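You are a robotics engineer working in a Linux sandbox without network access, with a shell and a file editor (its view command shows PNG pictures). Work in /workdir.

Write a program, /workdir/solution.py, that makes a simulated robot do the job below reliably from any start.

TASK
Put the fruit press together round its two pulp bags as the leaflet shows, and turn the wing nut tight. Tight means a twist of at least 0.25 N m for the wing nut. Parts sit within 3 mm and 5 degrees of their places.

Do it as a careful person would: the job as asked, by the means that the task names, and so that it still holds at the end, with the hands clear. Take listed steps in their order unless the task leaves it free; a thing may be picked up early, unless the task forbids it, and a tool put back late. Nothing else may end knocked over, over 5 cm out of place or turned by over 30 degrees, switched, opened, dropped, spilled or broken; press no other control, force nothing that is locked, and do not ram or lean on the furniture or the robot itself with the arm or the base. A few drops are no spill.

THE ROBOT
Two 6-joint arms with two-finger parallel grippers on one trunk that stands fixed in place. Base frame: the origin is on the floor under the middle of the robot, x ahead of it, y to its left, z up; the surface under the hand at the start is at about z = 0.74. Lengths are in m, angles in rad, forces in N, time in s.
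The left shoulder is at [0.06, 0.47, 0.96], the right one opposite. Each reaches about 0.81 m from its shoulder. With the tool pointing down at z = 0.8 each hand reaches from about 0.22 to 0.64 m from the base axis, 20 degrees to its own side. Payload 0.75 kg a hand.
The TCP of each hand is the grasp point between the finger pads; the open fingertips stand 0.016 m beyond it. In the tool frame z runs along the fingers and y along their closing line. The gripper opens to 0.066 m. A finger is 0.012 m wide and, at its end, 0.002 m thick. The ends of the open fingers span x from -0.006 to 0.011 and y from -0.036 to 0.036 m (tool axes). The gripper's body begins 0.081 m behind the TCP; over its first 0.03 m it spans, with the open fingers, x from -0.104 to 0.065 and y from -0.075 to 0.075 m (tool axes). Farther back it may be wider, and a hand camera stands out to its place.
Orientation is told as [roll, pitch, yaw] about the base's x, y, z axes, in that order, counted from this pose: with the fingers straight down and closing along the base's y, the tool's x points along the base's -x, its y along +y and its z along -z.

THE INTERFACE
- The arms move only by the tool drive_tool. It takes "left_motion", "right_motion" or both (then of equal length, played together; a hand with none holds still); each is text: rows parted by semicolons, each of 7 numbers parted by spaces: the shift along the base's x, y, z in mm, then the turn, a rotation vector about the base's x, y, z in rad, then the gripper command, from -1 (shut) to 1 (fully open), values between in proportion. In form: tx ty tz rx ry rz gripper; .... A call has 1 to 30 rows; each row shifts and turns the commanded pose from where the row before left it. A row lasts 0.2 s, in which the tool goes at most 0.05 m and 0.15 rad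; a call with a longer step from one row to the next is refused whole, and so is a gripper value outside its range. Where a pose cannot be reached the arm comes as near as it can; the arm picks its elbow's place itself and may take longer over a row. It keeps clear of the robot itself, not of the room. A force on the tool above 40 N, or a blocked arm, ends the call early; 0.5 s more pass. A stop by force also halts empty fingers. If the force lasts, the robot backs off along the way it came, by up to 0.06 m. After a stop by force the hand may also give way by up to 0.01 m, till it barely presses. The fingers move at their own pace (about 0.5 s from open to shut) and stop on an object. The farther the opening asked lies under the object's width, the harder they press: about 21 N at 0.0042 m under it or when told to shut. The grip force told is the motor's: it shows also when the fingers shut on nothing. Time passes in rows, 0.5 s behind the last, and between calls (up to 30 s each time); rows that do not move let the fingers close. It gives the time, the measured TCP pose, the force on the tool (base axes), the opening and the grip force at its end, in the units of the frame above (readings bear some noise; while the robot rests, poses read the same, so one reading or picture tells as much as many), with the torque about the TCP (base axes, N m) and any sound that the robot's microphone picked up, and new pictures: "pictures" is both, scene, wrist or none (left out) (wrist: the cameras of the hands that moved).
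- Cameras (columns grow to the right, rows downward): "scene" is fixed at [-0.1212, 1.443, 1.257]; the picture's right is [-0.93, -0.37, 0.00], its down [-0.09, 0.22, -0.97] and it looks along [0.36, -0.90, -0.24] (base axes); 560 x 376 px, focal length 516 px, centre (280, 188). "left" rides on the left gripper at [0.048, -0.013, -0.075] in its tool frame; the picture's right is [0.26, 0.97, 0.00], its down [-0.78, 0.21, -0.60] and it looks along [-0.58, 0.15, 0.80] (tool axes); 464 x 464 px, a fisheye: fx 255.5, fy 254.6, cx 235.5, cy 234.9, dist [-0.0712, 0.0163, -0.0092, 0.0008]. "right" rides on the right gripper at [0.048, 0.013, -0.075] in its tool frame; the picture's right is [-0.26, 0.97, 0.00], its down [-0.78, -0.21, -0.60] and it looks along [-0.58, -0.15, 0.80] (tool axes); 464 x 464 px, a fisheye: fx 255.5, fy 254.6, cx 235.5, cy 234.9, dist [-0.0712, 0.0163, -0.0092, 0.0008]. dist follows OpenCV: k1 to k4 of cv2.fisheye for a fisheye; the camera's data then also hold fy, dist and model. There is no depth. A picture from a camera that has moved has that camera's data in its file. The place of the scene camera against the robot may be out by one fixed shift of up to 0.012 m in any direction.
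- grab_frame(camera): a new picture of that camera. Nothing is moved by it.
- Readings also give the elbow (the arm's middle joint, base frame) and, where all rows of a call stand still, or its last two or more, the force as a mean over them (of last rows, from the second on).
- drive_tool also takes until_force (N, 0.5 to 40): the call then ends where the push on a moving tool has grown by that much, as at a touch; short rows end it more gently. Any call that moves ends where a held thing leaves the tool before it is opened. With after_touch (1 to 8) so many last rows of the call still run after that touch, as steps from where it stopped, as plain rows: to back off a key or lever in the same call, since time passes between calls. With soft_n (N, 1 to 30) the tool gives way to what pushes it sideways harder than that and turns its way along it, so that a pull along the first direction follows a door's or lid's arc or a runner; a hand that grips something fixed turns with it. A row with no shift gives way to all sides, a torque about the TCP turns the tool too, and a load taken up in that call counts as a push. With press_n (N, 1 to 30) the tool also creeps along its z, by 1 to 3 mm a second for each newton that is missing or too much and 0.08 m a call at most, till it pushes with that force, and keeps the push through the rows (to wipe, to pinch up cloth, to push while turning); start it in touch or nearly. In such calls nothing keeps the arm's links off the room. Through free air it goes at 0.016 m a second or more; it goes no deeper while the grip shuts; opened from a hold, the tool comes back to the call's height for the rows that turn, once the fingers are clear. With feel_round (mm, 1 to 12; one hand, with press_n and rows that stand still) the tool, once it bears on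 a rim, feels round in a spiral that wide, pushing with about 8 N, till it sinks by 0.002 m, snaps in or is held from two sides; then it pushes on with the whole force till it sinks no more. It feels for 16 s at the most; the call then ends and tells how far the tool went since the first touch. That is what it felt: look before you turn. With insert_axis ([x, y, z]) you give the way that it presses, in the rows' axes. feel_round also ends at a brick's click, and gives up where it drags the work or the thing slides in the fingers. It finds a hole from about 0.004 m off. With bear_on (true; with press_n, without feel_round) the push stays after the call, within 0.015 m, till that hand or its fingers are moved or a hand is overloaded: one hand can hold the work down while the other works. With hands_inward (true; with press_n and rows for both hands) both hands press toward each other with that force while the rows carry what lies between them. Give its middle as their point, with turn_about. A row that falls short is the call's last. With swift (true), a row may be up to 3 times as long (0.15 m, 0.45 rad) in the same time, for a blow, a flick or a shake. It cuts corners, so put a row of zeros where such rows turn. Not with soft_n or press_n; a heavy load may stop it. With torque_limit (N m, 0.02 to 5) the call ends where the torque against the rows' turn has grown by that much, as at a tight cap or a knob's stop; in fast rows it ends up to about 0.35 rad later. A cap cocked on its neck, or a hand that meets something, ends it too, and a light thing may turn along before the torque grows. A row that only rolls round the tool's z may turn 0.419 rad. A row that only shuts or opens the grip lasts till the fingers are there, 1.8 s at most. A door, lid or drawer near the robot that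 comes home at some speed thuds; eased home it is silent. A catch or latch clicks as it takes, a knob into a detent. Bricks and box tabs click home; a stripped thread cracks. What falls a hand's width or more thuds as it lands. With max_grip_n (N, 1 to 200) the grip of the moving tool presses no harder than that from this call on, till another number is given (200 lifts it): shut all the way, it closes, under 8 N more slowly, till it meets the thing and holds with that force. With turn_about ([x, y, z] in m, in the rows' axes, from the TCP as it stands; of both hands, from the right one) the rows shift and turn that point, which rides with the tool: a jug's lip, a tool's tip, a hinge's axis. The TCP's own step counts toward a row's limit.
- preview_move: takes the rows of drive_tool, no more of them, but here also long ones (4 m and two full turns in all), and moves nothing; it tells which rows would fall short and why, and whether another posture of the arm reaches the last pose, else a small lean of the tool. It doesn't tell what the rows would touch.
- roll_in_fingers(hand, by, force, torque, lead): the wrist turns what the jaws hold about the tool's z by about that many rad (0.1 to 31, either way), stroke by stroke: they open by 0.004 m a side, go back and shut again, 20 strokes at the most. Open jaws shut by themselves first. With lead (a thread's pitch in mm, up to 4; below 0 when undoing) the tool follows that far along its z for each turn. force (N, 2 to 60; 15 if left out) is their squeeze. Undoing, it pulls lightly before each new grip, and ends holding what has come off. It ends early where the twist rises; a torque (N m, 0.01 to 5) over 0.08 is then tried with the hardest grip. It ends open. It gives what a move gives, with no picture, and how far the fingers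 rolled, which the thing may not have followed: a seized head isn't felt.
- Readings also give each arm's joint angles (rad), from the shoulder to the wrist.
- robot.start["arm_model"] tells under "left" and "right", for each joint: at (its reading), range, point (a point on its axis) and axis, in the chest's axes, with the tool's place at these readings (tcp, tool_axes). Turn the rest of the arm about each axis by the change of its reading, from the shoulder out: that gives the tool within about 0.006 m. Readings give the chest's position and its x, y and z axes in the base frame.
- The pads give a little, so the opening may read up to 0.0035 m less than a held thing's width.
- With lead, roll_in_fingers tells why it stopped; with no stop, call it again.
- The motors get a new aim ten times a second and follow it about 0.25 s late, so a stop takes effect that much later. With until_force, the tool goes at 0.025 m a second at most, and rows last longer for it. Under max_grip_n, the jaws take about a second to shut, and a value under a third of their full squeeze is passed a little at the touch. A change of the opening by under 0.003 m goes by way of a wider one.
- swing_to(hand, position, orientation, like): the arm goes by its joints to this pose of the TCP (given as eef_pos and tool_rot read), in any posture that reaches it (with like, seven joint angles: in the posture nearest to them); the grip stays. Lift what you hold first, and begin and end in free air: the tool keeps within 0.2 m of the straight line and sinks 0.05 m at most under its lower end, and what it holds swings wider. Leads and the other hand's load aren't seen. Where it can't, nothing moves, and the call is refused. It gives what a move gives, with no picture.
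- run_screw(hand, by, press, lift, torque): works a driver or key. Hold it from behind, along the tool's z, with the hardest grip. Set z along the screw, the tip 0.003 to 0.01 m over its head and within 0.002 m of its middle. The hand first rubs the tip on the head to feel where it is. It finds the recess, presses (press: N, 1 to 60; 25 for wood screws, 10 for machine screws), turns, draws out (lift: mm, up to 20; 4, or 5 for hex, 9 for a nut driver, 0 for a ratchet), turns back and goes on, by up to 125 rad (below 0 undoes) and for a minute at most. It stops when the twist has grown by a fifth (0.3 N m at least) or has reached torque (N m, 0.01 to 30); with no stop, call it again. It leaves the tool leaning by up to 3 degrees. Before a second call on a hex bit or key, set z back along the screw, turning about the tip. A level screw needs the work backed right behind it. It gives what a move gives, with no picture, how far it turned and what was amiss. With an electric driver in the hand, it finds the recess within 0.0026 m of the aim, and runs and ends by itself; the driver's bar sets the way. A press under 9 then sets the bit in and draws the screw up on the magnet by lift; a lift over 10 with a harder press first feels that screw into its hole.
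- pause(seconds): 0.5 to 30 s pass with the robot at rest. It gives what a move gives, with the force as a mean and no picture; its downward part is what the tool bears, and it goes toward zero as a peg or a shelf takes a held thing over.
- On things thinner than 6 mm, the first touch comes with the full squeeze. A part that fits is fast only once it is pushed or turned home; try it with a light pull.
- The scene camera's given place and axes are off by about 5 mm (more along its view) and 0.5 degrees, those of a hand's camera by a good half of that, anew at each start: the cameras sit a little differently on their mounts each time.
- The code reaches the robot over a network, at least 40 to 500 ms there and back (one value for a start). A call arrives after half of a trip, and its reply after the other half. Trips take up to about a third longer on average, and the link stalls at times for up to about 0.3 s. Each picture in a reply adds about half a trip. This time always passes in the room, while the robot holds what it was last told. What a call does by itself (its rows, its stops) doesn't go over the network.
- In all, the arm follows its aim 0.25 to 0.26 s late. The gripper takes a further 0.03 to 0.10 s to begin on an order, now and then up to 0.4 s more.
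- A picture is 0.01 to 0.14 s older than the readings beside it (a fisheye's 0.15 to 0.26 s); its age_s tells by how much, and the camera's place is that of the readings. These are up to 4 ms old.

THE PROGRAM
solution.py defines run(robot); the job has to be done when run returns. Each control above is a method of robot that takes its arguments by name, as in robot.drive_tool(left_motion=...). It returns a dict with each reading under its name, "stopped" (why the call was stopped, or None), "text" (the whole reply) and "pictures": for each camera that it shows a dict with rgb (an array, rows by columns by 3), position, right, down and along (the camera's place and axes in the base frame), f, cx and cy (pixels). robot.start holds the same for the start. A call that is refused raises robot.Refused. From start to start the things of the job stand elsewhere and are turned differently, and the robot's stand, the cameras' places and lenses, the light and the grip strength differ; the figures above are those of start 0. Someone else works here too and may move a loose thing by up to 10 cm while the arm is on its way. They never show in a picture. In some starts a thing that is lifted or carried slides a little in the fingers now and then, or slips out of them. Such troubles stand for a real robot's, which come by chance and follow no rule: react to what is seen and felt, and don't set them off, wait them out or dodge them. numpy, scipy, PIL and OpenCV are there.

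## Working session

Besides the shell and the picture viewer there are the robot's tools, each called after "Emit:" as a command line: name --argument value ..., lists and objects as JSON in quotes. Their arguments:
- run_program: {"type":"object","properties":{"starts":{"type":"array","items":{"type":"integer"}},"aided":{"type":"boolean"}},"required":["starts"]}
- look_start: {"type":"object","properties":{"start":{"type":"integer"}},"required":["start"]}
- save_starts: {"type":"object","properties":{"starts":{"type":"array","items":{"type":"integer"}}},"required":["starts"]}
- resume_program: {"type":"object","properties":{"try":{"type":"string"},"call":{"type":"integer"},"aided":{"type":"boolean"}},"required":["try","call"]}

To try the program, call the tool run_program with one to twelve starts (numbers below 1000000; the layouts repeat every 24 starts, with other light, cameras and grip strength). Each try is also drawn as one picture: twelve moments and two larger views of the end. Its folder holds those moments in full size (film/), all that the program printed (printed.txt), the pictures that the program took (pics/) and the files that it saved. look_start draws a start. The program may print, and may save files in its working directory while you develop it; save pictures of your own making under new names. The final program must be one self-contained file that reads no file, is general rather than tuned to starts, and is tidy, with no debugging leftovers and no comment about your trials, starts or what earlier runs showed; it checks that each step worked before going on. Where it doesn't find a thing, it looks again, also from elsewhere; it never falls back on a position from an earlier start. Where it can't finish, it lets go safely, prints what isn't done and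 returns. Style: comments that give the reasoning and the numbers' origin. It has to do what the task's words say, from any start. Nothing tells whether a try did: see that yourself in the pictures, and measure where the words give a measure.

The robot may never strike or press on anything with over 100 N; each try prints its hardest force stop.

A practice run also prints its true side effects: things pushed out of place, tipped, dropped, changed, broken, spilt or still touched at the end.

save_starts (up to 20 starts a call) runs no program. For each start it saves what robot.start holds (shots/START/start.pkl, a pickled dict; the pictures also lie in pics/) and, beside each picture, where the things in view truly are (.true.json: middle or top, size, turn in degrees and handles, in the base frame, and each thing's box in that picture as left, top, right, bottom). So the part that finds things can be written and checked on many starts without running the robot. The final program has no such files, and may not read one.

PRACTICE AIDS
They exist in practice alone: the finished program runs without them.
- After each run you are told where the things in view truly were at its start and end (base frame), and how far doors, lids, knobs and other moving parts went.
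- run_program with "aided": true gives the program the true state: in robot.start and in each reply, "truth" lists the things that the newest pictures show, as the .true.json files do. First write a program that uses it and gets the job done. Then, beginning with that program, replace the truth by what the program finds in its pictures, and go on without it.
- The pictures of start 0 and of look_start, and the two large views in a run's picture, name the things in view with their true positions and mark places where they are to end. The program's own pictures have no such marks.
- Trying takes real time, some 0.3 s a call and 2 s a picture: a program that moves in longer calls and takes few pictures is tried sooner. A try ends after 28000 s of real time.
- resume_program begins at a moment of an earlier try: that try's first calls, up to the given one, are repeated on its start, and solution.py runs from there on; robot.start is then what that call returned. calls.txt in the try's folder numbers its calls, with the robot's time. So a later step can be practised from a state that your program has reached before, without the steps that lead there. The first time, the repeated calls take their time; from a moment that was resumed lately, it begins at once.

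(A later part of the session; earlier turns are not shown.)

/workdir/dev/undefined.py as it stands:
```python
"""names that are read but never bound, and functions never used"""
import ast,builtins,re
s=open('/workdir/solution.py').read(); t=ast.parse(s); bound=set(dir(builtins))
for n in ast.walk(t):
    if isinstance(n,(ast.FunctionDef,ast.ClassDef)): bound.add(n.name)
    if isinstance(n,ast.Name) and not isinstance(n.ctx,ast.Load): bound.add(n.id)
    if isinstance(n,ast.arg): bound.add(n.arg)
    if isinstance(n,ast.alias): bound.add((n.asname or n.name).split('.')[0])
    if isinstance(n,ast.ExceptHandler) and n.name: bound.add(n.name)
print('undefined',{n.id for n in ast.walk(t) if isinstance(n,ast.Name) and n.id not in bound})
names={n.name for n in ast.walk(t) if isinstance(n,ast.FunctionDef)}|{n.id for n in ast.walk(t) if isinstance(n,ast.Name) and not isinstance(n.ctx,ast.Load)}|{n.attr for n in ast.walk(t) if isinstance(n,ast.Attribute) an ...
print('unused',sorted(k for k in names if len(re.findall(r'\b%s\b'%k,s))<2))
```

```bash
cd /workdir; ls; wc -l src/*; python dev/undefined.py; ls -d runs/* 2>/dev/null | tail -15
```

```text
dev
pics
runs
shots
solution.py
src
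src_026
start0
state_135.pkl
state_87.pkl
state_89.pkl
v
    34 src/00_head.py
   112 src/10_geometry.py
   218 src/20_arm.py
    47 src/25_hand.py
    36 src/27_colours.py
   306 src/30_shapes.py
   217 src/40_vision.py
   150 src/50_room.py
   214 src/55_finding.py
   319 src/60_eyes.py
   293 src/70_hands.py
   283 src/80_job.py
  2229 total
undefined set()
unused ['__add__', '__getattr__']
runs/026_start245
runs/026_start246
runs/026_start248
runs/026_start249
runs/026_start250
runs/027_start265
runs/027_start266
runs/027_start267
runs/027_start268
runs/027_start269
runs/027_start271
runs/027_start275
runs/027_start276
runs/027_start277
runs/027_start278
```

```bash
cd /workdir; cat src/80_job.py
```

```text
# ---------------------------------------------------------------- the job
def seat(height, catches, drop=0.0, turn=0.0, radius=0.0, play=False):
    """A place in the press; all heights are over the table."""
    return Place(pose(radius * heading(turn) + height * UP, rz(turn)), True, tuple(c - height for c in catches), drop,
                 SPINDLE_TOP in catches, play)


SCREEN_TOP = 0.048
BAG_TOP, STAVE_TOP = SCREEN_TOP + 0.08, 0.155
HUB_TOP = BAG_TOP + 0.05
SEATS = {SCREEN: [seat(SCREEN_TOP - 0.003, [SPINDLE_TOP, SOCKET_TOP], 0.032)],
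         BAG: [seat(SCREEN_TOP, [SCREEN_TOP + 0.019], 0.028, turn, 0.0018, play=True) for turn in (0, np.pi)],
         STAVE: [seat(STAVE_TOP - 0.11, [SOCKET_TOP], 0, k * np.pi / 4, SOCKET_RADIUS) for k in range(8)],
         HOOP: [seat(STAVE_TOP - 0.018, [STAVE_TOP], play=True)],
         PLATE: [seat(BAG_TOP, [SPINDLE_TOP, STAVE_TOP + 0.003])],
         WASHER: [seat(HUB_TOP, [SPINDLE_TOP], 0.004)],
         NUT: [seat(SPINDLE_TOP - 0.005, [SPINDLE_TOP])._replace(thread=0.015)]}  # it sinks 5 mm before it bites


# The robot refuses to aim a low hand nearer to its bench than this, and in pulling the pan the hand
# trails its aim by the stretch (20 N at 0.5 N a mm).
NEAREST_PULL, STRETCH = 0.204, 0.04


# The task asks for 0.25 N m; the motor's friction blurs the reading. Once the nut bears, its twist
# grows by about 1 N m a radian. A stroke ends where, rolled back by half a turn, the next can begin.
TIGHT, NUT_STIFFNESS, STROKE_END = 0.42, 1.0, 1.9
PATIENCE = 2900  # s; the job takes about half of that


class Job:
    def __init__(self, robot):
        self.room = Room([Arm(robot, "left"), Arm(robot, "right")])
        self.eyes = Eyes(robot, self.room)
        self.hands = Hands(self.room, self.eyes)
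        self.pan_is_near = self.tight = False
        self.pulls = self.setbacks_in_a_row = 0
        for arm in self.room.arms:
            find_mount(arm, robot.start["pictures"][arm.side])

    def loose(self, shape):
        return [thing for thing in self.room.things if thing.shape is shape and not thing.seat]

    def free_seats(self, shape):
        return [seat for seat in SEATS[shape] if all(thing.seat is not seat for thing in self.room.things)]

    def pan_target(self):
        """Where the pan had best stand, and the things in its way there. For the nut one hand must
        reach it straight from above; the nearer it is to the staves' hand, the fewer change hands."""
        room, pan = self.room, self.eyes.pan
        shifts = np.c_[grid(np.arange(-0.26, 0.011, 0.005), np.arange(-0.1, 0.101, 0.005)), np.zeros(55 * 41)]
        way = pan.T[:3, 3] + shifts[:, None] * np.linspace(0.25, 1, 7)[:, None]
        # The pan swings round by some degrees as it is pulled, so its feet need room.
        margin = CELL * ndimage.distance_transform_edt(room.table & (room.height == TABLE))
        feet = room.lookup(margin, way[:, :, None] + FEET @ pan.T[:3, :3].T).min(2)
        left, right = (norm((way[:, -1] - arm.shoulder)[:, :2], axis=1) for arm in room.arms)
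        cost = (20 * np.maximum(0, np.minimum(left, right) - 0.51) + 2 * np.maximum(0, left - 0.5)
                + 100 * np.maximum(0, NEAREST_PULL + STRETCH + PAN_RADIUS - way[:, -1, 0])
                + 0.5 * np.maximum(0, right - 0.55) + 0.3 * norm(shifts, axis=1)
                + 40 * np.maximum(0, 0.035 - feet[:, -1]) + 40 * np.maximum(0, 0.025 - feet.min(1)))
        spout = way + 0.12 * pan.T[:3, 0]
        blocked = {}
        for thing in room.things:
            if thing is not pan and not thing.seat:
                skin = apply(thing.T, thing.shape.skin)[::3, :2]
                body, tip = (norm(at[..., None, :2] - skin, axis=-1).min((1, 2)) for at in (way, spout))
                blocked[thing] = (body < PAN_RADIUS + 0.025) | (tip < 0.04)
                cost = cost + blocked[thing] * (1.0 if thing.shape is STAVE else 0.06)
        cost[norm(shifts, axis=1).argmin()] -= 0.1 + 0.3 * self.pulls  # a small gain is not worth another pull
        best = cost.argmin()
        note("target", shifts[best], cost[best], left[best], right[best], feet[best].min())  #dev
        return shifts[best], [thing for thing in blocked if blocked[thing][best]]

    def clear_away(self, thing, shift):
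        """Sets a thing down out of the pan's way, where it can be taken on to its seat."""
        room, hands, pan = self.room, self.hands, self.eyes.pan
        ghosts = [Thing(PAN, shifted(pan.T, share * shift)) for share in (0.5, 1)]
        room.things += ghosts
        stops = hands.free_spots(thing, 120)
        room.things = room.things[:-2]
        place = SEATS[thing.shape][0]
        pan.T, T = ghosts[1].T, pan.T
        onward = np.minimum(hands.place_table(thing, place), 3)
        pan.T = T
        stop, _ = hands.best_stop(thing, stops, onward)
        if stop is None:
            raise NoWay("no place to put the %s aside" % thing.shape.name)
        hands.carry(thing, stop)

    def drag_pan(self, shift):
        """Pulls the pan by its rim, which is gripped as nearly ahead of its middle as can be,
        with the fingertips just above the spout."""
        room, pan = self.room, self.eyes.pan
        ahead, choices = math.atan2(shift[1], shift[0]), []
        aside, lean, flip = grid(np.radians(np.arange(-60, 61, 5)), np.radians([-15, 0, 10, 20]), [-1, 1]).T
        R = leaning(ahead + aside + np.pi, lean, flip * np.pi / 2)
        tools = pose(pan.T[:3, 3] + 0.103 * heading(ahead + aside) + 0.0575 * UP - R @ PAD, R)
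        for arm in room.arms:
            q = arm.ik(np.stack([shifted(tools, step) for step in (0 * UP, LIFT * UP, shift + 0.04 * unit(shift),
                                                                   shift + LIFT * UP)]))
            slack = arm.slack(q).min(0)
            for i in np.flatnonzero(slack > 0.05):
                if room.clearance(arm, q[[0, 1, 3], i], 0.024, [pan]).min() > 0.005:
                    choices.append((2 * abs(aside[i]) + abs(lean[i]) + 3 * max(0, 0.25 - slack[i]), arm, tools[i]))
        if not choices:
            raise NoWay("no hand can reach the pan's rim")
        cost, arm, tool = min(choices, key=lambda choice: choice[0])
        note("drag", arm.side, cost)  #dev
        room.go(arm, arm.ik(shifted(tool, LIFT * UP)))
        held, seen = inv(pan.T) @ tool, self.eyes.sight_pan(self.eyes.look(arm))
        if seen is None:
            raise Lost(pan)
        tool = seen @ held
        arm.set_grip(0.024)
        arm.approach(shifted(tool, 0.02 * UP), PAD, 0.002)
        arm.slide(arm.miss(tool, PAD)[2] * UP, 0.3)
        arm.set_grip(0)
        note("rim", arm.opening, arm.miss(tool, PAD) * 1e3)  #dev
        with contextlib.suppress(Trouble):  # if the rim slips away, the pan is looked for and pulled anew
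            for pull in range(3):  # further pulls make up for the stretch
                short = arm.miss(shifted(tool, shift), PAD)[:3] * [1, 1, 0]
                note("pull", arm.opening, arm.miss(shifted(tool, shift), PAD) * 1e3, arm.reply[arm.side + "_force"])  #dev
                if short @ unit(shift) < 0.005 or arm.miss(arm.fk(arm.plan), PAD)[:3] @ unit(shift) > 1.4 * STRETCH:
                    break
                share = (arm.fk(arm.aim)[0, 3] - NEAREST_PULL) / max(-short[0], 0.001)
                arm.slide(short * np.clip(share, 0, min(1, STRETCH / norm(short)) if pull else 1), 0.2)
        note("pulled", arm.opening, arm.miss(shifted(tool, shift), PAD) * 1e3, arm.reply[arm.side + "_force"])  #dev
        arm.relax()
        pan.T = shifted(pan.T, (arm.tool - tool)[:3, 3] * [1, 1, 0])
        self.pulls, pan.lost = self.pulls + 1, True
        arm.set_grip(0.024)
        arm.slide(0.05 * UP)

    def pull_pan_near(self):
        shift, things = self.pan_target()
        if norm(shift) < 0.012:
            self.pan_is_near = True
        elif things:
            self.clear_away(things[0], shift)
        else:
            self.drag_pan(shift)

    def fit_next(self, shape):
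        """Puts in one part of this kind. Parts are matched with seats so that the grips suit both,
        and the seat that would be hardest to fill last comes first."""
        room, hands = self.room, self.hands
        things, seats = self.loose(shape), self.free_seats(shape)
        picks = np.array([hands.pick_table(thing) for thing in things])
        costs = np.array([(picks + hands.place_table(things[0], seat)).min((1, 2)) for seat in seats])
        costs = np.minimum(costs, 5 + np.minimum(picks.min((1, 2)), 5))
        partners = linear_sum_assignment(costs)[1]
        late = []
        for seat, partner in zip(seats, partners):
            others = [Thing(shape, hands.pose_of(other)) for other in seats if other is not seat]
            room.things += others
            late.append((picks[partner] + hands.place_table(things[0], seat)).min())
            room.things = room.things[:len(room.things) - len(others)]
        first = np.lexsort((costs[np.arange(len(seats)), partners], np.minimum(late, 9)))[-1]
        note("next", shape.name, costs[np.arange(len(seats)), partners], np.array(late), first)  #dev
        stops = [seat for seat in seats if seat is not seats[first]] if shape is STAVE else None
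        hands.bring(things[partners[first]], seats[first], stops)

    def deliver(self, arm, to_seat):
        """Gets rid of a load that a setback has left in the hand: to its seat, or else to the table."""
        hands, thing = self.hands, arm.load[0]
        seats = self.free_seats(thing.shape) if to_seat and self.pan_is_near and thing.shape is self.next_shape() else []
        for places in (seats, hands.free_spots(thing, 120), hands.free_spots(thing, 400)):
            costs = [hands.place_costs(arm, thing, place)[0].min() for place in places]
            if np.isfinite(costs).any():
                return hands.put(arm, places[np.argmin(costs)])
        raise NoWay("no room to put the %s down" % thing.shape.name)

    def turn_nut(self):
        """One stroke: a hand takes the nut's hub from above and rolls till it is tight, or half a turn."""
        room, eyes, grip = self.room, self.eyes, NUT.grips[0]
        nut = next(thing for thing in room.things if thing.shape is NUT)
        above = shifted(nut.T @ NUT.alike @ grip.T, LIFT * UP)
        arm = min(room.arms, key=lambda arm: norm(nut.middle - arm.shoulder))
        q = arm.ik(above)
        if np.isnan(q).any():
            raise NoWay("no hand reaches the wing nut from above")
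        attitude = np.argmin(np.abs(q[:, 5] - (STROKE_END - np.pi)))
        room.go(arm, q[attitude])
        view = eyes.look(arm)
        pan = eyes.sight_pan(view)
        if pan is None:
            raise Lost(eyes.pan)
        expected, doubt = pan @ nut.in_pan @ NUT.alike[attitude], spread(0.0007, 0.0007, 0.002, 0.01, 0.01, 0.1)
        fit = refined(room, NUT, expected, doubt, [view], [nut], 7)
        if fit.score < 0.5:  # it may not have followed the last stroke
            fit = max((refined(room, NUT, expected @ pose(R=rz(turn)), doubt, [view], [nut], 7)
                       for turn in np.arange(-1.5, 1.6, 0.2)), key=lambda fit: fit.score)
        seen = inv(pan) @ fit.T
        note("nut", fit.quality, fit.score, fit.count, seen[:3, 3] * 1e3, wrap(yaw_of(seen) - yaw_of(nut.in_pan), np.pi))  #dev
        shot("nut", view, [(NUT, fit.T)])  #dev
        if fit.score < 0.45:
            raise Lost(nut)
        nut.in_pan = pose(seen[2, 3] * UP, rz(yaw_of(seen)))
        tool = pose(apply(pan, seen[2, 3] * UP), rz(yaw_of(fit.T))) @ grip.T
        arm.set_grip(grip.opening + 0.006)
        arm.approach(shifted(tool, 0.024 * UP) @ pose(R=rz(-0.06)), PAD)
        friction = arm.roll(0.06)
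        if not arm.sink(lambda: -arm.miss(tool, PAD)[2], 0):
            raise Trouble("the fingers do not go over the wing nut")
        arm.set_grip(0)
        if not -0.006 < arm.opening - grip.width < 0.005:
            raise Trouble("the fingers have missed the wing nut's hub")
        start, twist = arm.q[5], 0.0
        twists = []  #dev
        while twist < TIGHT and arm.plan[5] < STROKE_END - 0.01:
            step = np.clip((TIGHT - twist) / NUT_STIFFNESS, 0.07, 0.36)
            twist = arm.roll(min(step, STROKE_END - arm.plan[5])) - friction
            twists.append(twist)  #dev
        note("stroke", friction, arm.opening, np.array(twists))  #dev
        self.tight = twist >= TIGHT
        nut.in_pan = nut.in_pan @ pose(R=rz(start - arm.q[5]))
        arm.relax()
        arm.set_grip(grip.opening + 0.006)
        arm.slide(LIFT * UP)
        eyes.follow_pan()

    def next_shape(self):
        return next((shape for shape in SEATS if self.free_seats(shape)), None)

    def refind(self, thing):
        """Looks for a lost thing, which may turn out to be in its place after all."""
        self.eyes.refind(thing)
        for seat, attitude in itertools.product(self.free_seats(thing.shape), thing.shape.alike):
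            goal = self.hands.pose_of(seat) @ attitude
            if not thing.lost and seat.takes(thing.shape, goal, thing.T, roughly=thing.shape is BAG):
                thing.seat, thing.in_pan = seat, inv(self.eyes.pan.T) @ thing.T

    def step(self):
        """Does the next thing that is due, by what is known now."""
        room, eyes = self.room, self.eyes
        loaded, lost = [arm for arm in room.arms if arm.load], [thing for thing in room.things if thing.lost]
        if eyes.pan is None or room.unknown_top:
            for arm in room.arms:
                room.park(arm)
            eyes.start_over()
        elif eyes.pan.lost:
            eyes.refind_pan()
        elif loaded:
            self.deliver(loaded[0], self.setbacks_in_a_row < 2)
        elif lost:
            self.refind(lost[0])
        elif not self.pan_is_near:
            self.pull_pan_near()
        elif self.next_shape():
            self.fit_next(self.next_shape())
        else:
            self.turn_nut()

    def undone(self):
        missing = ["%s (%d)" % (shape.name, len(self.free_seats(shape))) for shape in SEATS if self.free_seats(shape)]
        return "; ".join(["not in place: " + ", ".join(missing)] * bool(missing) + ["the wing nut is not tight"])

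    def run(self):
        arms = self.room.arms
        while not self.tight and self.setbacks_in_a_row < 5 and max(arm.reply["t"] for arm in arms) < PATIENCE:
            try:
                checkpoint(self, getattr(self.next_shape(), "name", "stroke"))  #dev
                self.step()
                self.setbacks_in_a_row = 0
            except Trouble as trouble:
                note("TROUBLE", trouble)  #dev
                print("Setback: %s." % trouble)
                self.setbacks_in_a_row += 1
                for arm in arms:
                    with contextlib.suppress(Trouble):
                        self.hands.back_off(arm)
        checkpoint(self, "end")  #dev
        for arm in arms:
            with contextlib.suppress(Trouble):
                if arm.load:
                    self.deliver(arm, False)
            with contextlib.suppress(Trouble):
                self.room.park(arm)
        print("The press is together and its wing nut is tight." if self.tight else "Not done: %s." % self.undone())


def run(robot):
    Job(robot).run()
```

Emit:
run_program --starts '[280,281,282,283,285,286,287,290,291,301]' --aided true

```text
start 280: the program ran to its end; ended at 2674 s after 1332 calls; force stops 0; side effects: pr nut is still touched; picture: runs/028_start280/film.png
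truly, at the start (base frame, m): press pan middle [0.499, -0.016, 0.84], turned -90.0 degrees; drain screen middle [0.335, -0.354, 0.761], turned -39.0 degrees; pulp bag middle [0.466, 0.298, 0.79], turned -71.0 degrees; pulp bag middle [0.326, -0.034, 0.78], turned -96.0 degrees; stave middle [0.59, 0.368, 0.805], turned -90.0 degrees; stave middle [0.59, 0.296, 0.805], turned -90.0 degrees; stave middle [0.59, 0.224, 0.805], turned -90.0 degrees; stave middle [0.59, 0.152, 0.805], turned -90.0 degrees; stave middle [0.525, 0.368, 0.805], turned -90.0 degrees; stave middle [0.525, 0.296, 0.805], turned -90.0 degrees; stave middle [0.525, 0.224, 0.805], turned -90.0 degrees; stave middle [0.525, 0.152, 0.805], turned -90.0 degrees; basket hoop middle [0.529, -0.359, 0.77], turned -4.0 degrees; pressing plate middle [0.345, -0.537, 0.772], turned -47.0 degrees; thrust washer middle [0.287, -0.134, 0.743], turned -81.0 degrees; wing nut middle [0.52, 0.429, 0.758], turned -1.0 degrees
truly, at the end (base frame, m): press pan middle [0.35, -0.062, 0.84], turned -95.0 degrees; pulp bag middle [0.34, -0.059, 0.828], turned 84.0 degrees; stave middle [0.413, -0.024, 0.84], turned -50.0 degrees; stave middle [0.371, -0.001, 0.84], turned -5.0 degrees; stave middle [0.317, -0.103, 0.84], turned -50.0 degrees; stave middle [0.404, -0.111, 0.84], turned -140.0 degrees; stave middle [0.303, -0.058, 0.84], turned -95.0 degrees; stave middle [0.359, -0.125, 0.84], turned 175.0 degrees; stave middle [0.325, -0.015, 0.84], turned -140.0 degrees; stave middle [0.427, -0.069, 0.84], turned -95.0 degrees; basket hoop middle [0.365, -0.061, 0.898], turned 85.0 degrees; pressing plate middle [0.366, -0.063, 0.893], turned 35.0 degrees; thrust washer middle [0.365, -0.062, 0.921], turned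 -96.0 degrees; wing nut middle [0.365, -0.064, 0.95], turned 46.0 degrees; hoop board middle [0.471, -0.367, 0.745], turned -87.0 degrees; stave rack middle [0.46, 0.26, 0.752], turned -90.0 degrees
Setback: the pulp bag slipped out of the fingers.
Setback: the pulp bag is not where it was.
Setback: not to be found: stave.
Setback: the pulp bag slipped out of the fingers.
Setback: the pulp bag was in the way of the fingers.
FAILED 1332 SystemError('dev cap')

start 281: the program ran to its end; ended at 1742 s after 878 calls; force stops 0; side effects: none; picture: runs/028_start281/film.png
truly, at the start (base frame, m): press pan middle [0.505, -0.022, 0.84], turned -87.0 degrees; drain screen middle [0.374, -0.286, 0.761], turned 73.0 degrees; pulp bag middle [0.467, 0.441, 0.78], turned 175.0 degrees; pulp bag middle [0.391, 0.26, 0.79], turned 91.0 degrees; stave middle [0.59, 0.368, 0.805], turned -90.0 degrees; stave middle [0.59, 0.296, 0.805], turned -90.0 degrees; stave middle [0.59, 0.224, 0.805], turned -90.0 degrees; stave middle [0.59, 0.152, 0.805], turned -90.0 degrees; stave middle [0.525, 0.368, 0.805], turned -90.0 degrees; stave middle [0.525, 0.296, 0.805], turned -90.0 degrees; stave middle [0.525, 0.224, 0.805], turned -90.0 degrees; stave middle [0.525, 0.152, 0.805], turned -90.0 degrees; basket hoop middle [0.579, -0.378, 0.77], turned -41.0 degrees; pressing plate middle [0.336, -0.438, 0.775], turned 153.0 degrees; thrust washer middle [0.404, 0.363, 0.753], turned -147.0 degrees; wing nut middle [0.301, 0.093, 0.758], turned 34.0 degrees
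truly, at the end (base frame, m): press pan middle [0.345, -0.067, 0.84], turned -98.0 degrees; pulp bag middle [0.335, -0.064, 0.828], turned 84.0 degrees; stave middle [0.299, -0.06, 0.84], turned -98.0 degrees; stave middle [0.311, -0.107, 0.84], turned -53.0 degrees; stave middle [0.422, -0.077, 0.84], turned -97.0 degrees; stave middle [0.398, -0.118, 0.84], turned -142.0 degrees; stave middle [0.352, -0.13, 0.84], turned 173.0 degrees; stave middle [0.369, -0.006, 0.84], turned -8.0 degrees; stave middle [0.322, -0.019, 0.84], turned -143.0 degrees; stave middle [0.41, -0.03, 0.84], turned -53.0 degrees; basket hoop middle [0.361, -0.068, 0.897], turned 83.0 degrees; pressing plate middle [0.361, -0.068, 0.893], turned -159.0 degrees; thrust washer middle [0.361, -0.068, 0.921], turned -89.0 degrees; wing nut middle [0.36, -0.069, 0.942], turned -49.0 degrees; muslin middle [0.4, -0.733, 0.759], its own corners [[0.305, -0.773, 0.741], [0.348, -0.7, 0.741], [0.454, -0.708, 0.741], [0.394, -0.804, 0.742]], 23% lying open
The press is together and its wing nut is tight.

start 282: the program ran to its end; ended at 2149 s after 1017 calls; force stops 0; side effects: none; picture: runs/028_start282/film.png
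truly, at the start (base frame, m): press pan middle [0.48, -0.027, 0.84], turned -98.0 degrees; drain screen middle [0.35, -0.256, 0.761], turned -163.0 degrees; pulp bag middle [0.417, 0.184, 0.79], turned 80.0 degrees; pulp bag middle [0.526, 0.442, 0.78], turned -170.0 degrees; stave middle [0.59, 0.368, 0.805], turned -90.0 degrees; stave middle [0.59, 0.296, 0.805], turned -90.0 degrees; stave middle [0.59, 0.224, 0.805], turned -90.0 degrees; stave middle [0.59, 0.152, 0.805], turned -90.0 degrees; stave middle [0.525, 0.368, 0.805], turned -90.0 degrees; stave middle [0.525, 0.296, 0.805], turned -90.0 degrees; stave middle [0.525, 0.224, 0.805], turned -90.0 degrees; stave middle [0.525, 0.152, 0.805], turned -90.0 degrees; basket hoop middle [0.554, -0.391, 0.77], turned 142.0 degrees; pressing plate middle [0.342, -0.466, 0.774], turned 59.0 degrees; thrust washer middle [0.314, 0.215, 0.753], turned -77.0 degrees; wing nut middle [0.301, 0.323, 0.768], turned 112.0 degrees
truly, at the end (base frame, m): press pan middle [0.349, -0.057, 0.84], turned -111.0 degrees; pulp bag middle [0.39, -0.073, 0.828], turned -111.0 degrees; pulp bag middle [0.338, -0.053, 0.828], turned 69.0 degrees; stave middle [0.306, -0.088, 0.84], turned -66.0 degrees; stave middle [0.305, -0.04, 0.84], turned -111.0 degrees; stave middle [0.341, -0.121, 0.84], turned -21.0 degrees; stave middle [0.388, -0.119, 0.84], turned 24.0 degrees; stave middle [0.421, -0.085, 0.84], turned -111.0 degrees; stave middle [0.337, -0.006, 0.84], turned 24.0 degrees; stave middle [0.42, -0.037, 0.84], turned -66.0 degrees; stave middle [0.385, -0.004, 0.84], turned -21.0 degrees; basket hoop middle [0.363, -0.062, 0.897], turned -110.0 degrees; pressing plate middle [0.364, -0.062, 0.893], turned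 149.0 degrees; thrust washer middle [0.364, -0.062, 0.921], turned -45.0 degrees; wing nut middle [0.363, -0.063, 0.942], turned 46.0 degrees; muslin middle [0.4, -0.733, 0.759], its own corners [[0.305, -0.773, 0.741], [0.348, -0.7, 0.741], [0.453, -0.709, 0.741], [0.394, -0.804, 0.742]], 23% lying open
The press is together and its wing nut is tight.

start 283: the program ran to its end; ended at 2282 s after 1045 calls; force stops 0; side effects: none; picture: runs/028_start283/film.png
truly, at the start (base frame, m): press pan middle [0.561, 0.025, 0.84], turned -91.0 degrees; drain screen middle [0.415, -0.25, 0.761], turned -114.0 degrees; pulp bag middle [0.489, 0.448, 0.79], turned 7.0 degrees; pulp bag middle [0.381, -0.016, 0.78], turned -99.0 degrees; stave middle [0.64, 0.418, 0.805], turned -90.0 degrees; stave middle [0.64, 0.346, 0.805], turned -90.0 degrees; stave middle [0.64, 0.274, 0.805], turned -90.0 degrees; stave middle [0.64, 0.202, 0.805], turned -90.0 degrees; stave middle [0.575, 0.418, 0.805], turned -90.0 degrees; stave middle [0.575, 0.346, 0.805], turned -90.0 degrees; stave middle [0.575, 0.274, 0.805], turned -90.0 degrees; stave middle [0.575, 0.202, 0.805], turned -90.0 degrees; basket hoop middle [0.592, -0.33, 0.77], turned 0.0 degrees; pressing plate middle [0.348, -0.396, 0.775], turned -76.0 degrees; thrust washer middle [0.37, 0.181, 0.753], turned 116.0 degrees; wing nut middle [0.372, 0.444, 0.768], turned -88.0 degrees
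truly, at the end (base frame, m): press pan middle [0.356, 0.085, 0.84], turned -76.0 degrees; stave middle [0.64, 0.419, 0.805], turned -91.0 degrees; stave middle [0.638, 0.347, 0.805], turned -91.0 degrees; stave middle [0.575, 0.42, 0.805], turned -91.0 degrees; stave middle [0.573, 0.348, 0.805], turned -91.0 degrees; stave middle [0.572, 0.276, 0.805], turned -91.0 degrees; stave middle [0.57, 0.204, 0.805], turned -91.0 degrees; basket hoop middle [0.592, -0.33, 0.77], turned 0.0 degrees; pressing plate middle [0.348, -0.396, 0.775], turned -76.0 degrees; thrust washer middle [0.544, 0.54, 0.743], turned 163.0 degrees; wing nut middle [0.372, 0.45, 0.768], turned -89.0 degrees; muslin middle [0.45, -0.683, 0.759], its own corners [[0.355, -0.723, 0.741], [0.398, -0.65, 0.741], [0.503, -0.659, 0.741], [0.444, -0.754, 0.742]], 23% lying open
Setback: the drain screen is not where it was.
Setback: the stave does not go into its place.
Setback: the stave is not in its place.
Setback: not to be found: stave.
Setback: not to be found: stave.
Setback: not to be found: stave.
Not done: not in place: stave (7), basket hoop (1), pressing plate (1), thrust washer (1), wing nut (1); the wing nut is not tight.

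start 285: the program ran to its end; ended at 1761 s after 1031 calls; force stops 0; side effects: none; picture: runs/028_start285/film.png
truly, at the start (base frame, m): press pan middle [0.439, -0.131, 0.84], turned 86.0 degrees; drain screen middle [0.283, -0.386, 0.761], turned 160.0 degrees; pulp bag middle [0.599, 0.337, 0.78], turned -173.0 degrees; pulp bag middle [0.618, 0.202, 0.78], turned 169.0 degrees; stave middle [0.534, 0.267, 0.805], turned -93.0 degrees; stave middle [0.53, 0.195, 0.805], turned -93.0 degrees; stave middle [0.527, 0.123, 0.805], turned -93.0 degrees; stave middle [0.523, 0.051, 0.805], turned -93.0 degrees; stave middle [0.469, 0.27, 0.805], turned -93.0 degrees; stave middle [0.466, 0.198, 0.805], turned -93.0 degrees; stave middle [0.462, 0.126, 0.805], turned -93.0 degrees; stave middle [0.458, 0.055, 0.805], turned -93.0 degrees; basket hoop middle [0.514, -0.484, 0.77], turned 56.0 degrees; pressing plate middle [0.332, -0.633, 0.771], turned -45.0 degrees; thrust washer middle [0.35, 0.119, 0.753], turned 30.0 degrees; wing nut middle [0.331, 0.277, 0.768], turned 112.0 degrees
truly, at the end (base frame, m): press pan middle [0.421, -0.124, 0.84], turned 86.0 degrees; pulp bag middle [0.434, -0.125, 0.828], turned -95.0 degrees; pulp bag middle [0.38, -0.121, 0.828], turned 85.0 degrees; stave middle [0.344, -0.118, 0.84], turned -94.0 degrees; stave middle [0.366, -0.075, 0.84], turned -139.0 degrees; stave middle [0.402, -0.185, 0.84], turned 175.0 degrees; stave middle [0.359, -0.163, 0.84], turned -49.0 degrees; stave middle [0.454, -0.082, 0.84], turned -49.0 degrees; stave middle [0.468, -0.127, 0.84], turned -94.0 degrees; stave middle [0.447, -0.17, 0.84], turned -139.0 degrees; basket hoop middle [0.406, -0.124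, 0.897], turned 86.0 degrees; pressing plate middle [0.407, -0.122, 0.893], turned 51.0 degrees; thrust washer middle [0.407, -0.123, 0.921], turned 11.0 degrees; wing nut middle [0.406, -0.123, 0.942], turned 17.0 degrees; muslin middle [0.35, -0.833, 0.759], its own corners [[0.255, -0.873, 0.741], [0.298, -0.8, 0.741], [0.403, -0.809, 0.741], [0.344, -0.904, 0.742]], 23% lying open
Setback: the stave is not where it was.
Setback: the stave is not where it was.
The press is together and its wing nut is tight.

start 286: the program ran to its end; ended at 1703 s after 998 calls; force stops 0; side effects: none; picture: runs/028_start286/film.png
truly, at the start (base frame, m): press pan middle [0.567, -0.003, 0.84], turned -91.0 degrees; drain screen middle [0.415, -0.217, 0.761], turned 88.0 degrees; pulp bag middle [0.484, 0.442, 0.79], turned 91.0 degrees; pulp bag middle [0.736, 0.353, 0.78], turned -72.0 degrees; stave middle [0.639, 0.42, 0.805], turned -92.0 degrees; stave middle [0.637, 0.348, 0.805], turned -92.0 degrees; stave middle [0.634, 0.277, 0.805], turned -92.0 degrees; stave middle [0.631, 0.205, 0.805], turned -92.0 degrees; stave middle [0.575, 0.423, 0.805], turned -92.0 degrees; stave middle [0.572, 0.351, 0.805], turned -92.0 degrees; stave middle [0.569, 0.279, 0.805], turned -92.0 degrees; stave middle [0.566, 0.207, 0.805], turned -92.0 degrees; basket hoop middle [0.6, -0.352, 0.77], turned -161.0 degrees; pressing plate middle [0.393, -0.372, 0.775], turned 138.0 degrees; thrust washer middle [0.385, 0.088, 0.743], turned 92.0 degrees; wing nut middle [0.327, 0.205, 0.763], turned -141.0 degrees
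truly, at the end (base frame, m): press pan middle [0.404, 0.079, 0.84], turned -94.0 degrees; pulp bag middle [0.392, 0.08, 0.828], turned 86.0 degrees; pulp bag middle [0.445, 0.076, 0.828], turned -93.0 degrees; stave middle [0.379, 0.125, 0.84], turned -139.0 degrees; stave middle [0.424, 0.14, 0.84], turned -4.0 degrees; stave middle [0.46, 0.031, 0.84], turned -139.0 degrees; stave middle [0.415, 0.016, 0.84], turned -4.0 degrees; stave middle [0.466, 0.119, 0.84], turned -49.0 degrees; stave middle [0.357, 0.082, 0.84], turned -94.0 degrees; stave middle [0.372, 0.037, 0.84], turned -49.0 degrees; stave middle [0.481, 0.074, 0.84], turned -94.0 degrees; basket hoop middle [0.42, 0.079, 0.897], turned -93.0 degrees; pressing plate middle [0.419, 0.079, 0.893], turned 106.0 degrees; thrust washer middle [0.419, 0.079, 0.921], turned 94.0 degrees; wing nut middle [0.419, 0.078, 0.942], turned -12.0 degrees; muslin middle [0.45, -0.683, 0.759], its own corners [[0.355, -0.723, 0.741], [0.398, -0.65, 0.741], [0.503, -0.659, 0.741], [0.444, -0.754, 0.742]], 23% lying open
The press is together and its wing nut is tight.

start 287: the program ran to its end; ended at 1282 s after 638 calls; force stops 0; side effects: none; picture: runs/028_start287/film.png
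truly, at the start (base frame, m): press pan middle [0.507, 0.062, 0.84], turned -88.0 degrees; drain screen middle [0.305, -0.042, 0.757], turned -80.0 degrees; pulp bag middle [0.442, 0.488, 0.79], turned 134.0 degrees; pulp bag middle [0.404, 0.324, 0.79], turned 114.0 degrees; stave middle [0.59, 0.468, 0.805], turned -90.0 degrees; stave middle [0.59, 0.396, 0.805], turned -90.0 degrees; stave middle [0.59, 0.324, 0.805], turned -90.0 degrees; stave middle [0.59, 0.252, 0.805], turned -90.0 degrees; stave middle [0.525, 0.468, 0.805], turned -90.0 degrees; stave middle [0.525, 0.396, 0.805], turned -90.0 degrees; stave middle [0.525, 0.324, 0.805], turned -90.0 degrees; stave middle [0.525, 0.252, 0.805], turned -90.0 degrees; basket hoop middle [0.567, -0.268, 0.77], turned 28.0 degrees; pressing plate middle [0.385, -0.356, 0.774], turned -18.0 degrees; thrust washer middle [0.276, 0.428, 0.743], turned 32.0 degrees; wing nut middle [0.308, 0.102, 0.758], turned 153.0 degrees
truly, at the end (base frame, m): press pan middle [0.395, 0.113, 0.84], turned -85.0 degrees; pulp bag middle [0.383, 0.111, 0.828], turned 95.0 degrees; pulp bag middle [0.437, 0.116, 0.828], turned -85.0 degrees; stave middle [0.45, 0.162, 0.84], turned 139.0 degrees; stave middle [0.415, 0.053, 0.84], turned 5.0 degrees; stave middle [0.37, 0.067, 0.84], turned -40.0 degrees; stave middle [0.457, 0.074, 0.84], turned -130.0 degrees; stave middle [0.405, 0.177, 0.84], turned -175.0 degrees; stave middle [0.348, 0.109, 0.84], turned -85.0 degrees; stave middle [0.472, 0.12, 0.84], turned -85.0 degrees; stave middle [0.362, 0.155, 0.84], turned -131.0 degrees; basket hoop middle [0.41, 0.116, 0.898], turned 95.0 degrees; pressing plate middle [0.411, 0.115, 0.893], turned 107.0 degrees; thrust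 washer middle [0.409, 0.115, 0.921], turned 1.0 degrees; wing nut middle [0.427, 0.003, 0.756], turned -156.0 degrees; muslin middle [0.4, -0.633, 0.759], its own corners [[0.305, -0.673, 0.741], [0.348, -0.6, 0.741], [0.453, -0.609, 0.741], [0.394, -0.704, 0.742]], 23% lying open
Setback: the pulp bag slipped out of the fingers.
Setback: the basket hoop slipped out of the fingers.
Setback: the wing nut slipped out of the fingers.
Setback: no hand can take the wing nut to its place.
Setback: no hand can take the wing nut to its place.
Setback: no hand can take the wing nut to its place.
Setback: no hand can take the wing nut to its place.
Setback: no hand can take the wing nut to its place.
Not done: not in place: wing nut (1); the wing nut is not tight.

start 290: the program ran to its end; ended at 1480 s after 878 calls; force stops 0; side effects: none; picture: runs/028_start290/film.png
truly, at the start (base frame, m): press pan middle [0.45, 0.02, 0.84], turned -90.0 degrees; drain screen middle [0.277, -0.183, 0.761], turned -133.0 degrees; pulp bag middle [0.623, 0.427, 0.78], turned 0.0 degrees; pulp bag middle [0.365, 0.196, 0.79], turned 84.0 degrees; stave middle [0.54, 0.418, 0.805], turned -90.0 degrees; stave middle [0.54, 0.346, 0.805], turned -90.0 degrees; stave middle [0.54, 0.274, 0.805], turned -90.0 degrees; stave middle [0.54, 0.202, 0.805], turned -90.0 degrees; stave middle [0.475, 0.418, 0.805], turned -90.0 degrees; stave middle [0.475, 0.346, 0.805], turned -90.0 degrees; stave middle [0.475, 0.274, 0.805], turned -90.0 degrees; stave middle [0.475, 0.202, 0.805], turned -90.0 degrees; basket hoop middle [0.48, -0.225, 0.77], turned -90.0 degrees; pressing plate middle [0.337, -0.416, 0.774], turned 10.0 degrees; thrust washer middle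 [0.394, 0.544, 0.743], turned -178.0 degrees; wing nut middle [0.455, 0.484, 0.758], turned -8.0 degrees
truly, at the end (base frame, m): press pan middle [0.34, 0.063, 0.84], turned -83.0 degrees; pulp bag middle [0.383, 0.068, 0.828], turned -83.0 degrees; pulp bag middle [0.329, 0.061, 0.828], turned 96.0 degrees; stave middle [0.394, 0.113, 0.84], turned -38.0 degrees; stave middle [0.404, 0.026, 0.84], turned -128.0 degrees; stave middle [0.362, 0.003, 0.84], turned 7.0 degrees; stave middle [0.348, 0.126, 0.84], turned -173.0 degrees; stave middle [0.293, 0.057, 0.84], turned -84.0 degrees; stave middle [0.317, 0.016, 0.84], turned -38.0 degrees; stave middle [0.417, 0.071, 0.84], turned -84.0 degrees; stave middle [0.306, 0.103, 0.84], turned -128.0 degrees; basket hoop middle [0.356, 0.065, 0.897], turned -84.0 degrees; pressing plate middle [0.355, 0.066, 0.893], turned 113.0 degrees; thrust washer middle [0.355, 0.066, 0.921], turned 113.0 degrees; wing nut middle [0.355, 0.064, 0.942], turned -104.0 degrees; muslin middle [0.35, -0.683, 0.759], its own corners [[0.255, -0.723, 0.741], [0.298, -0.65, 0.741], [0.403, -0.659, 0.741], [0.344, -0.754, 0.742]], 23% lying open
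Setback: the left arm stopped (stopped in row 1 (left hand): the held thing left the tool; the commanded pose is now the measured one).
Setback: the pan is not where it was.
The press is together and its wing nut is tight.

start 291: the program ran to its end; ended at 1561 s after 883 calls; force stops 0; side effects: none; picture: runs/028_start291/film.png
truly, at the start (base frame, m): press pan middle [0.534, 0.061, 0.84], turned -91.0 degrees; drain screen middle [0.438, -0.191, 0.761], turned -180.0 degrees; pulp bag middle [0.722, 0.46, 0.78], turned 138.0 degrees; pulp bag middle [0.476, 0.422, 0.79], turned 120.0 degrees; stave middle [0.64, 0.468, 0.805], turned -90.0 degrees; stave middle [0.64, 0.396, 0.805], turned -90.0 degrees; stave middle [0.64, 0.324, 0.805], turned -90.0 degrees; stave middle [0.64, 0.252, 0.805], turned -90.0 degrees; stave middle [0.575, 0.468, 0.805], turned -90.0 degrees; stave middle [0.575, 0.396, 0.805], turned -90.0 degrees; stave middle [0.575, 0.324, 0.805], turned -90.0 degrees; stave middle [0.575, 0.252, 0.805], turned -90.0 degrees; basket hoop middle [0.622, -0.257, 0.77], turned -116.0 degrees; pressing plate middle [0.375, -0.378, 0.772], turned 12.0 degrees; thrust washer middle [0.347, 0.127, 0.743], turned -164.0 degrees; wing nut middle [0.404, 0.522, 0.763], turned 8.0 degrees
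truly, at the end (base frame, m): press pan middle [0.368, 0.099, 0.84], turned -79.0 degrees; pulp bag middle [0.357, 0.096, 0.828], turned 101.0 degrees; stave middle [0.33, 0.137, 0.84], turned -124.0 degrees; stave middle [0.417, 0.154, 0.84], turned -34.0 degrees; stave middle [0.434, 0.067, 0.84], turned -124.0 degrees; stave middle [0.37, 0.164, 0.84], turned -169.0 degrees; stave middle [0.348, 0.051, 0.84], turned 146.0 degrees; stave middle [0.395, 0.041, 0.84], turned 11.0 degrees; stave middle [0.322, 0.09, 0.84], turned -79.0 degrees; stave middle [0.444, 0.114, 0.84], turned -78.0 degrees; basket hoop middle [0.383, 0.103, 0.897], turned -78.0 degrees; pressing plate middle [0.383, 0.103, 0.893], turned 162.0 degrees; thrust washer middle [0.382, 0.103, 0.921], turned 177.0 degrees; wing nut middle [0.383, 0.102, 0.942], turned -116.0 degrees; muslin middle [0.45, -0.633, 0.759], its own corners [[0.355, -0.673, 0.741], [0.398, -0.6, 0.741], [0.503, -0.608, 0.741], [0.444, -0.704, 0.742]], 23% lying open
Setback: no free way for the left arm.
Setback: the pressing plate is not where it was.
Setback: the wing nut is not where it was.
The press is together and its wing nut is tight.

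start 301: the program ran to its end; ended at 2336 s after 1333 calls; force stops 1, the hardest at 40 N; side effects: pr nut is still touched; picture: runs/028_start301/film.png
truly, at the start (base frame, m): press pan middle [0.434, -0.132, 0.84], turned 84.0 degrees; drain screen middle [0.342, -0.412, 0.761], turned -102.0 degrees; pulp bag middle [0.421, 0.334, 0.78], turned 4.0 degrees; pulp bag middle [0.366, 0.125, 0.79], turned 91.0 degrees; stave middle [0.57, 0.27, 0.805], turned -90.0 degrees; stave middle [0.57, 0.198, 0.805], turned -90.0 degrees; stave middle [0.571, 0.126, 0.805], turned -90.0 degrees; stave middle [0.571, 0.054, 0.805], turned -90.0 degrees; stave middle [0.505, 0.269, 0.805], turned -90.0 degrees; stave middle [0.505, 0.197, 0.805], turned -90.0 degrees; stave middle [0.506, 0.125, 0.805], turned -90.0 degrees; stave middle [0.506, 0.053, 0.805], turned -90.0 degrees; basket hoop middle [0.514, -0.391, 0.77], turned -93.0 degrees; pressing plate middle [0.324, -0.593, 0.771], turned -92.0 degrees; thrust washer middle [0.302, 0.229, 0.753], turned 107.0 degrees; wing nut middle [0.672, 0.255, 0.758], turned -142.0 degrees
truly, at the end (base frame, m): press pan middle [0.429, -0.129, 0.84], turned 80.0 degrees; pulp bag middle [0.387, -0.121, 0.828], turned 80.0 degrees; stave middle [0.45, -0.177, 0.84], turned -145.0 degrees; stave middle [0.363, -0.162, 0.84], turned -55.0 degrees; stave middle [0.353, -0.116, 0.84], turned -100.0 degrees; stave middle [0.379, -0.076, 0.84], turned -145.0 degrees; stave middle [0.425, -0.065, 0.84], turned -10.0 degrees; stave middle [0.465, -0.091, 0.84], turned -55.0 degrees; stave middle [0.476, -0.137, 0.84], turned -100.0 degrees; stave middle [0.404, -0.188, 0.84], turned 170.0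 degrees; basket hoop middle [0.415, -0.128, 0.897], turned -100.0 degrees; pressing plate middle [0.414, -0.128, 0.893], turned -1.0 degrees; thrust washer middle [0.414, -0.128, 0.921], turned -33.0 degrees; wing nut middle [0.414, -0.127, 0.944], turned -125.0 degrees; stave rack middle [0.445, 0.161, 0.752], turned -90.0 degrees; fruit press leaflet middle [0.756, -0.114, 0.873], turned -91.0 degrees
Setback: the left arm stopped (stopped in row 9 (left hand): the force on the tool passed its limit at 40 N (the readings are from after the stop); the commanded pose is now the measured one).
Setback: the stave does not go into its place.
Setback: the stave does not go into its place.
Setback: the stave does not go into its place.
Setback: the stave is not in its place.
FAILED 1333 SystemError('dev cap')
```

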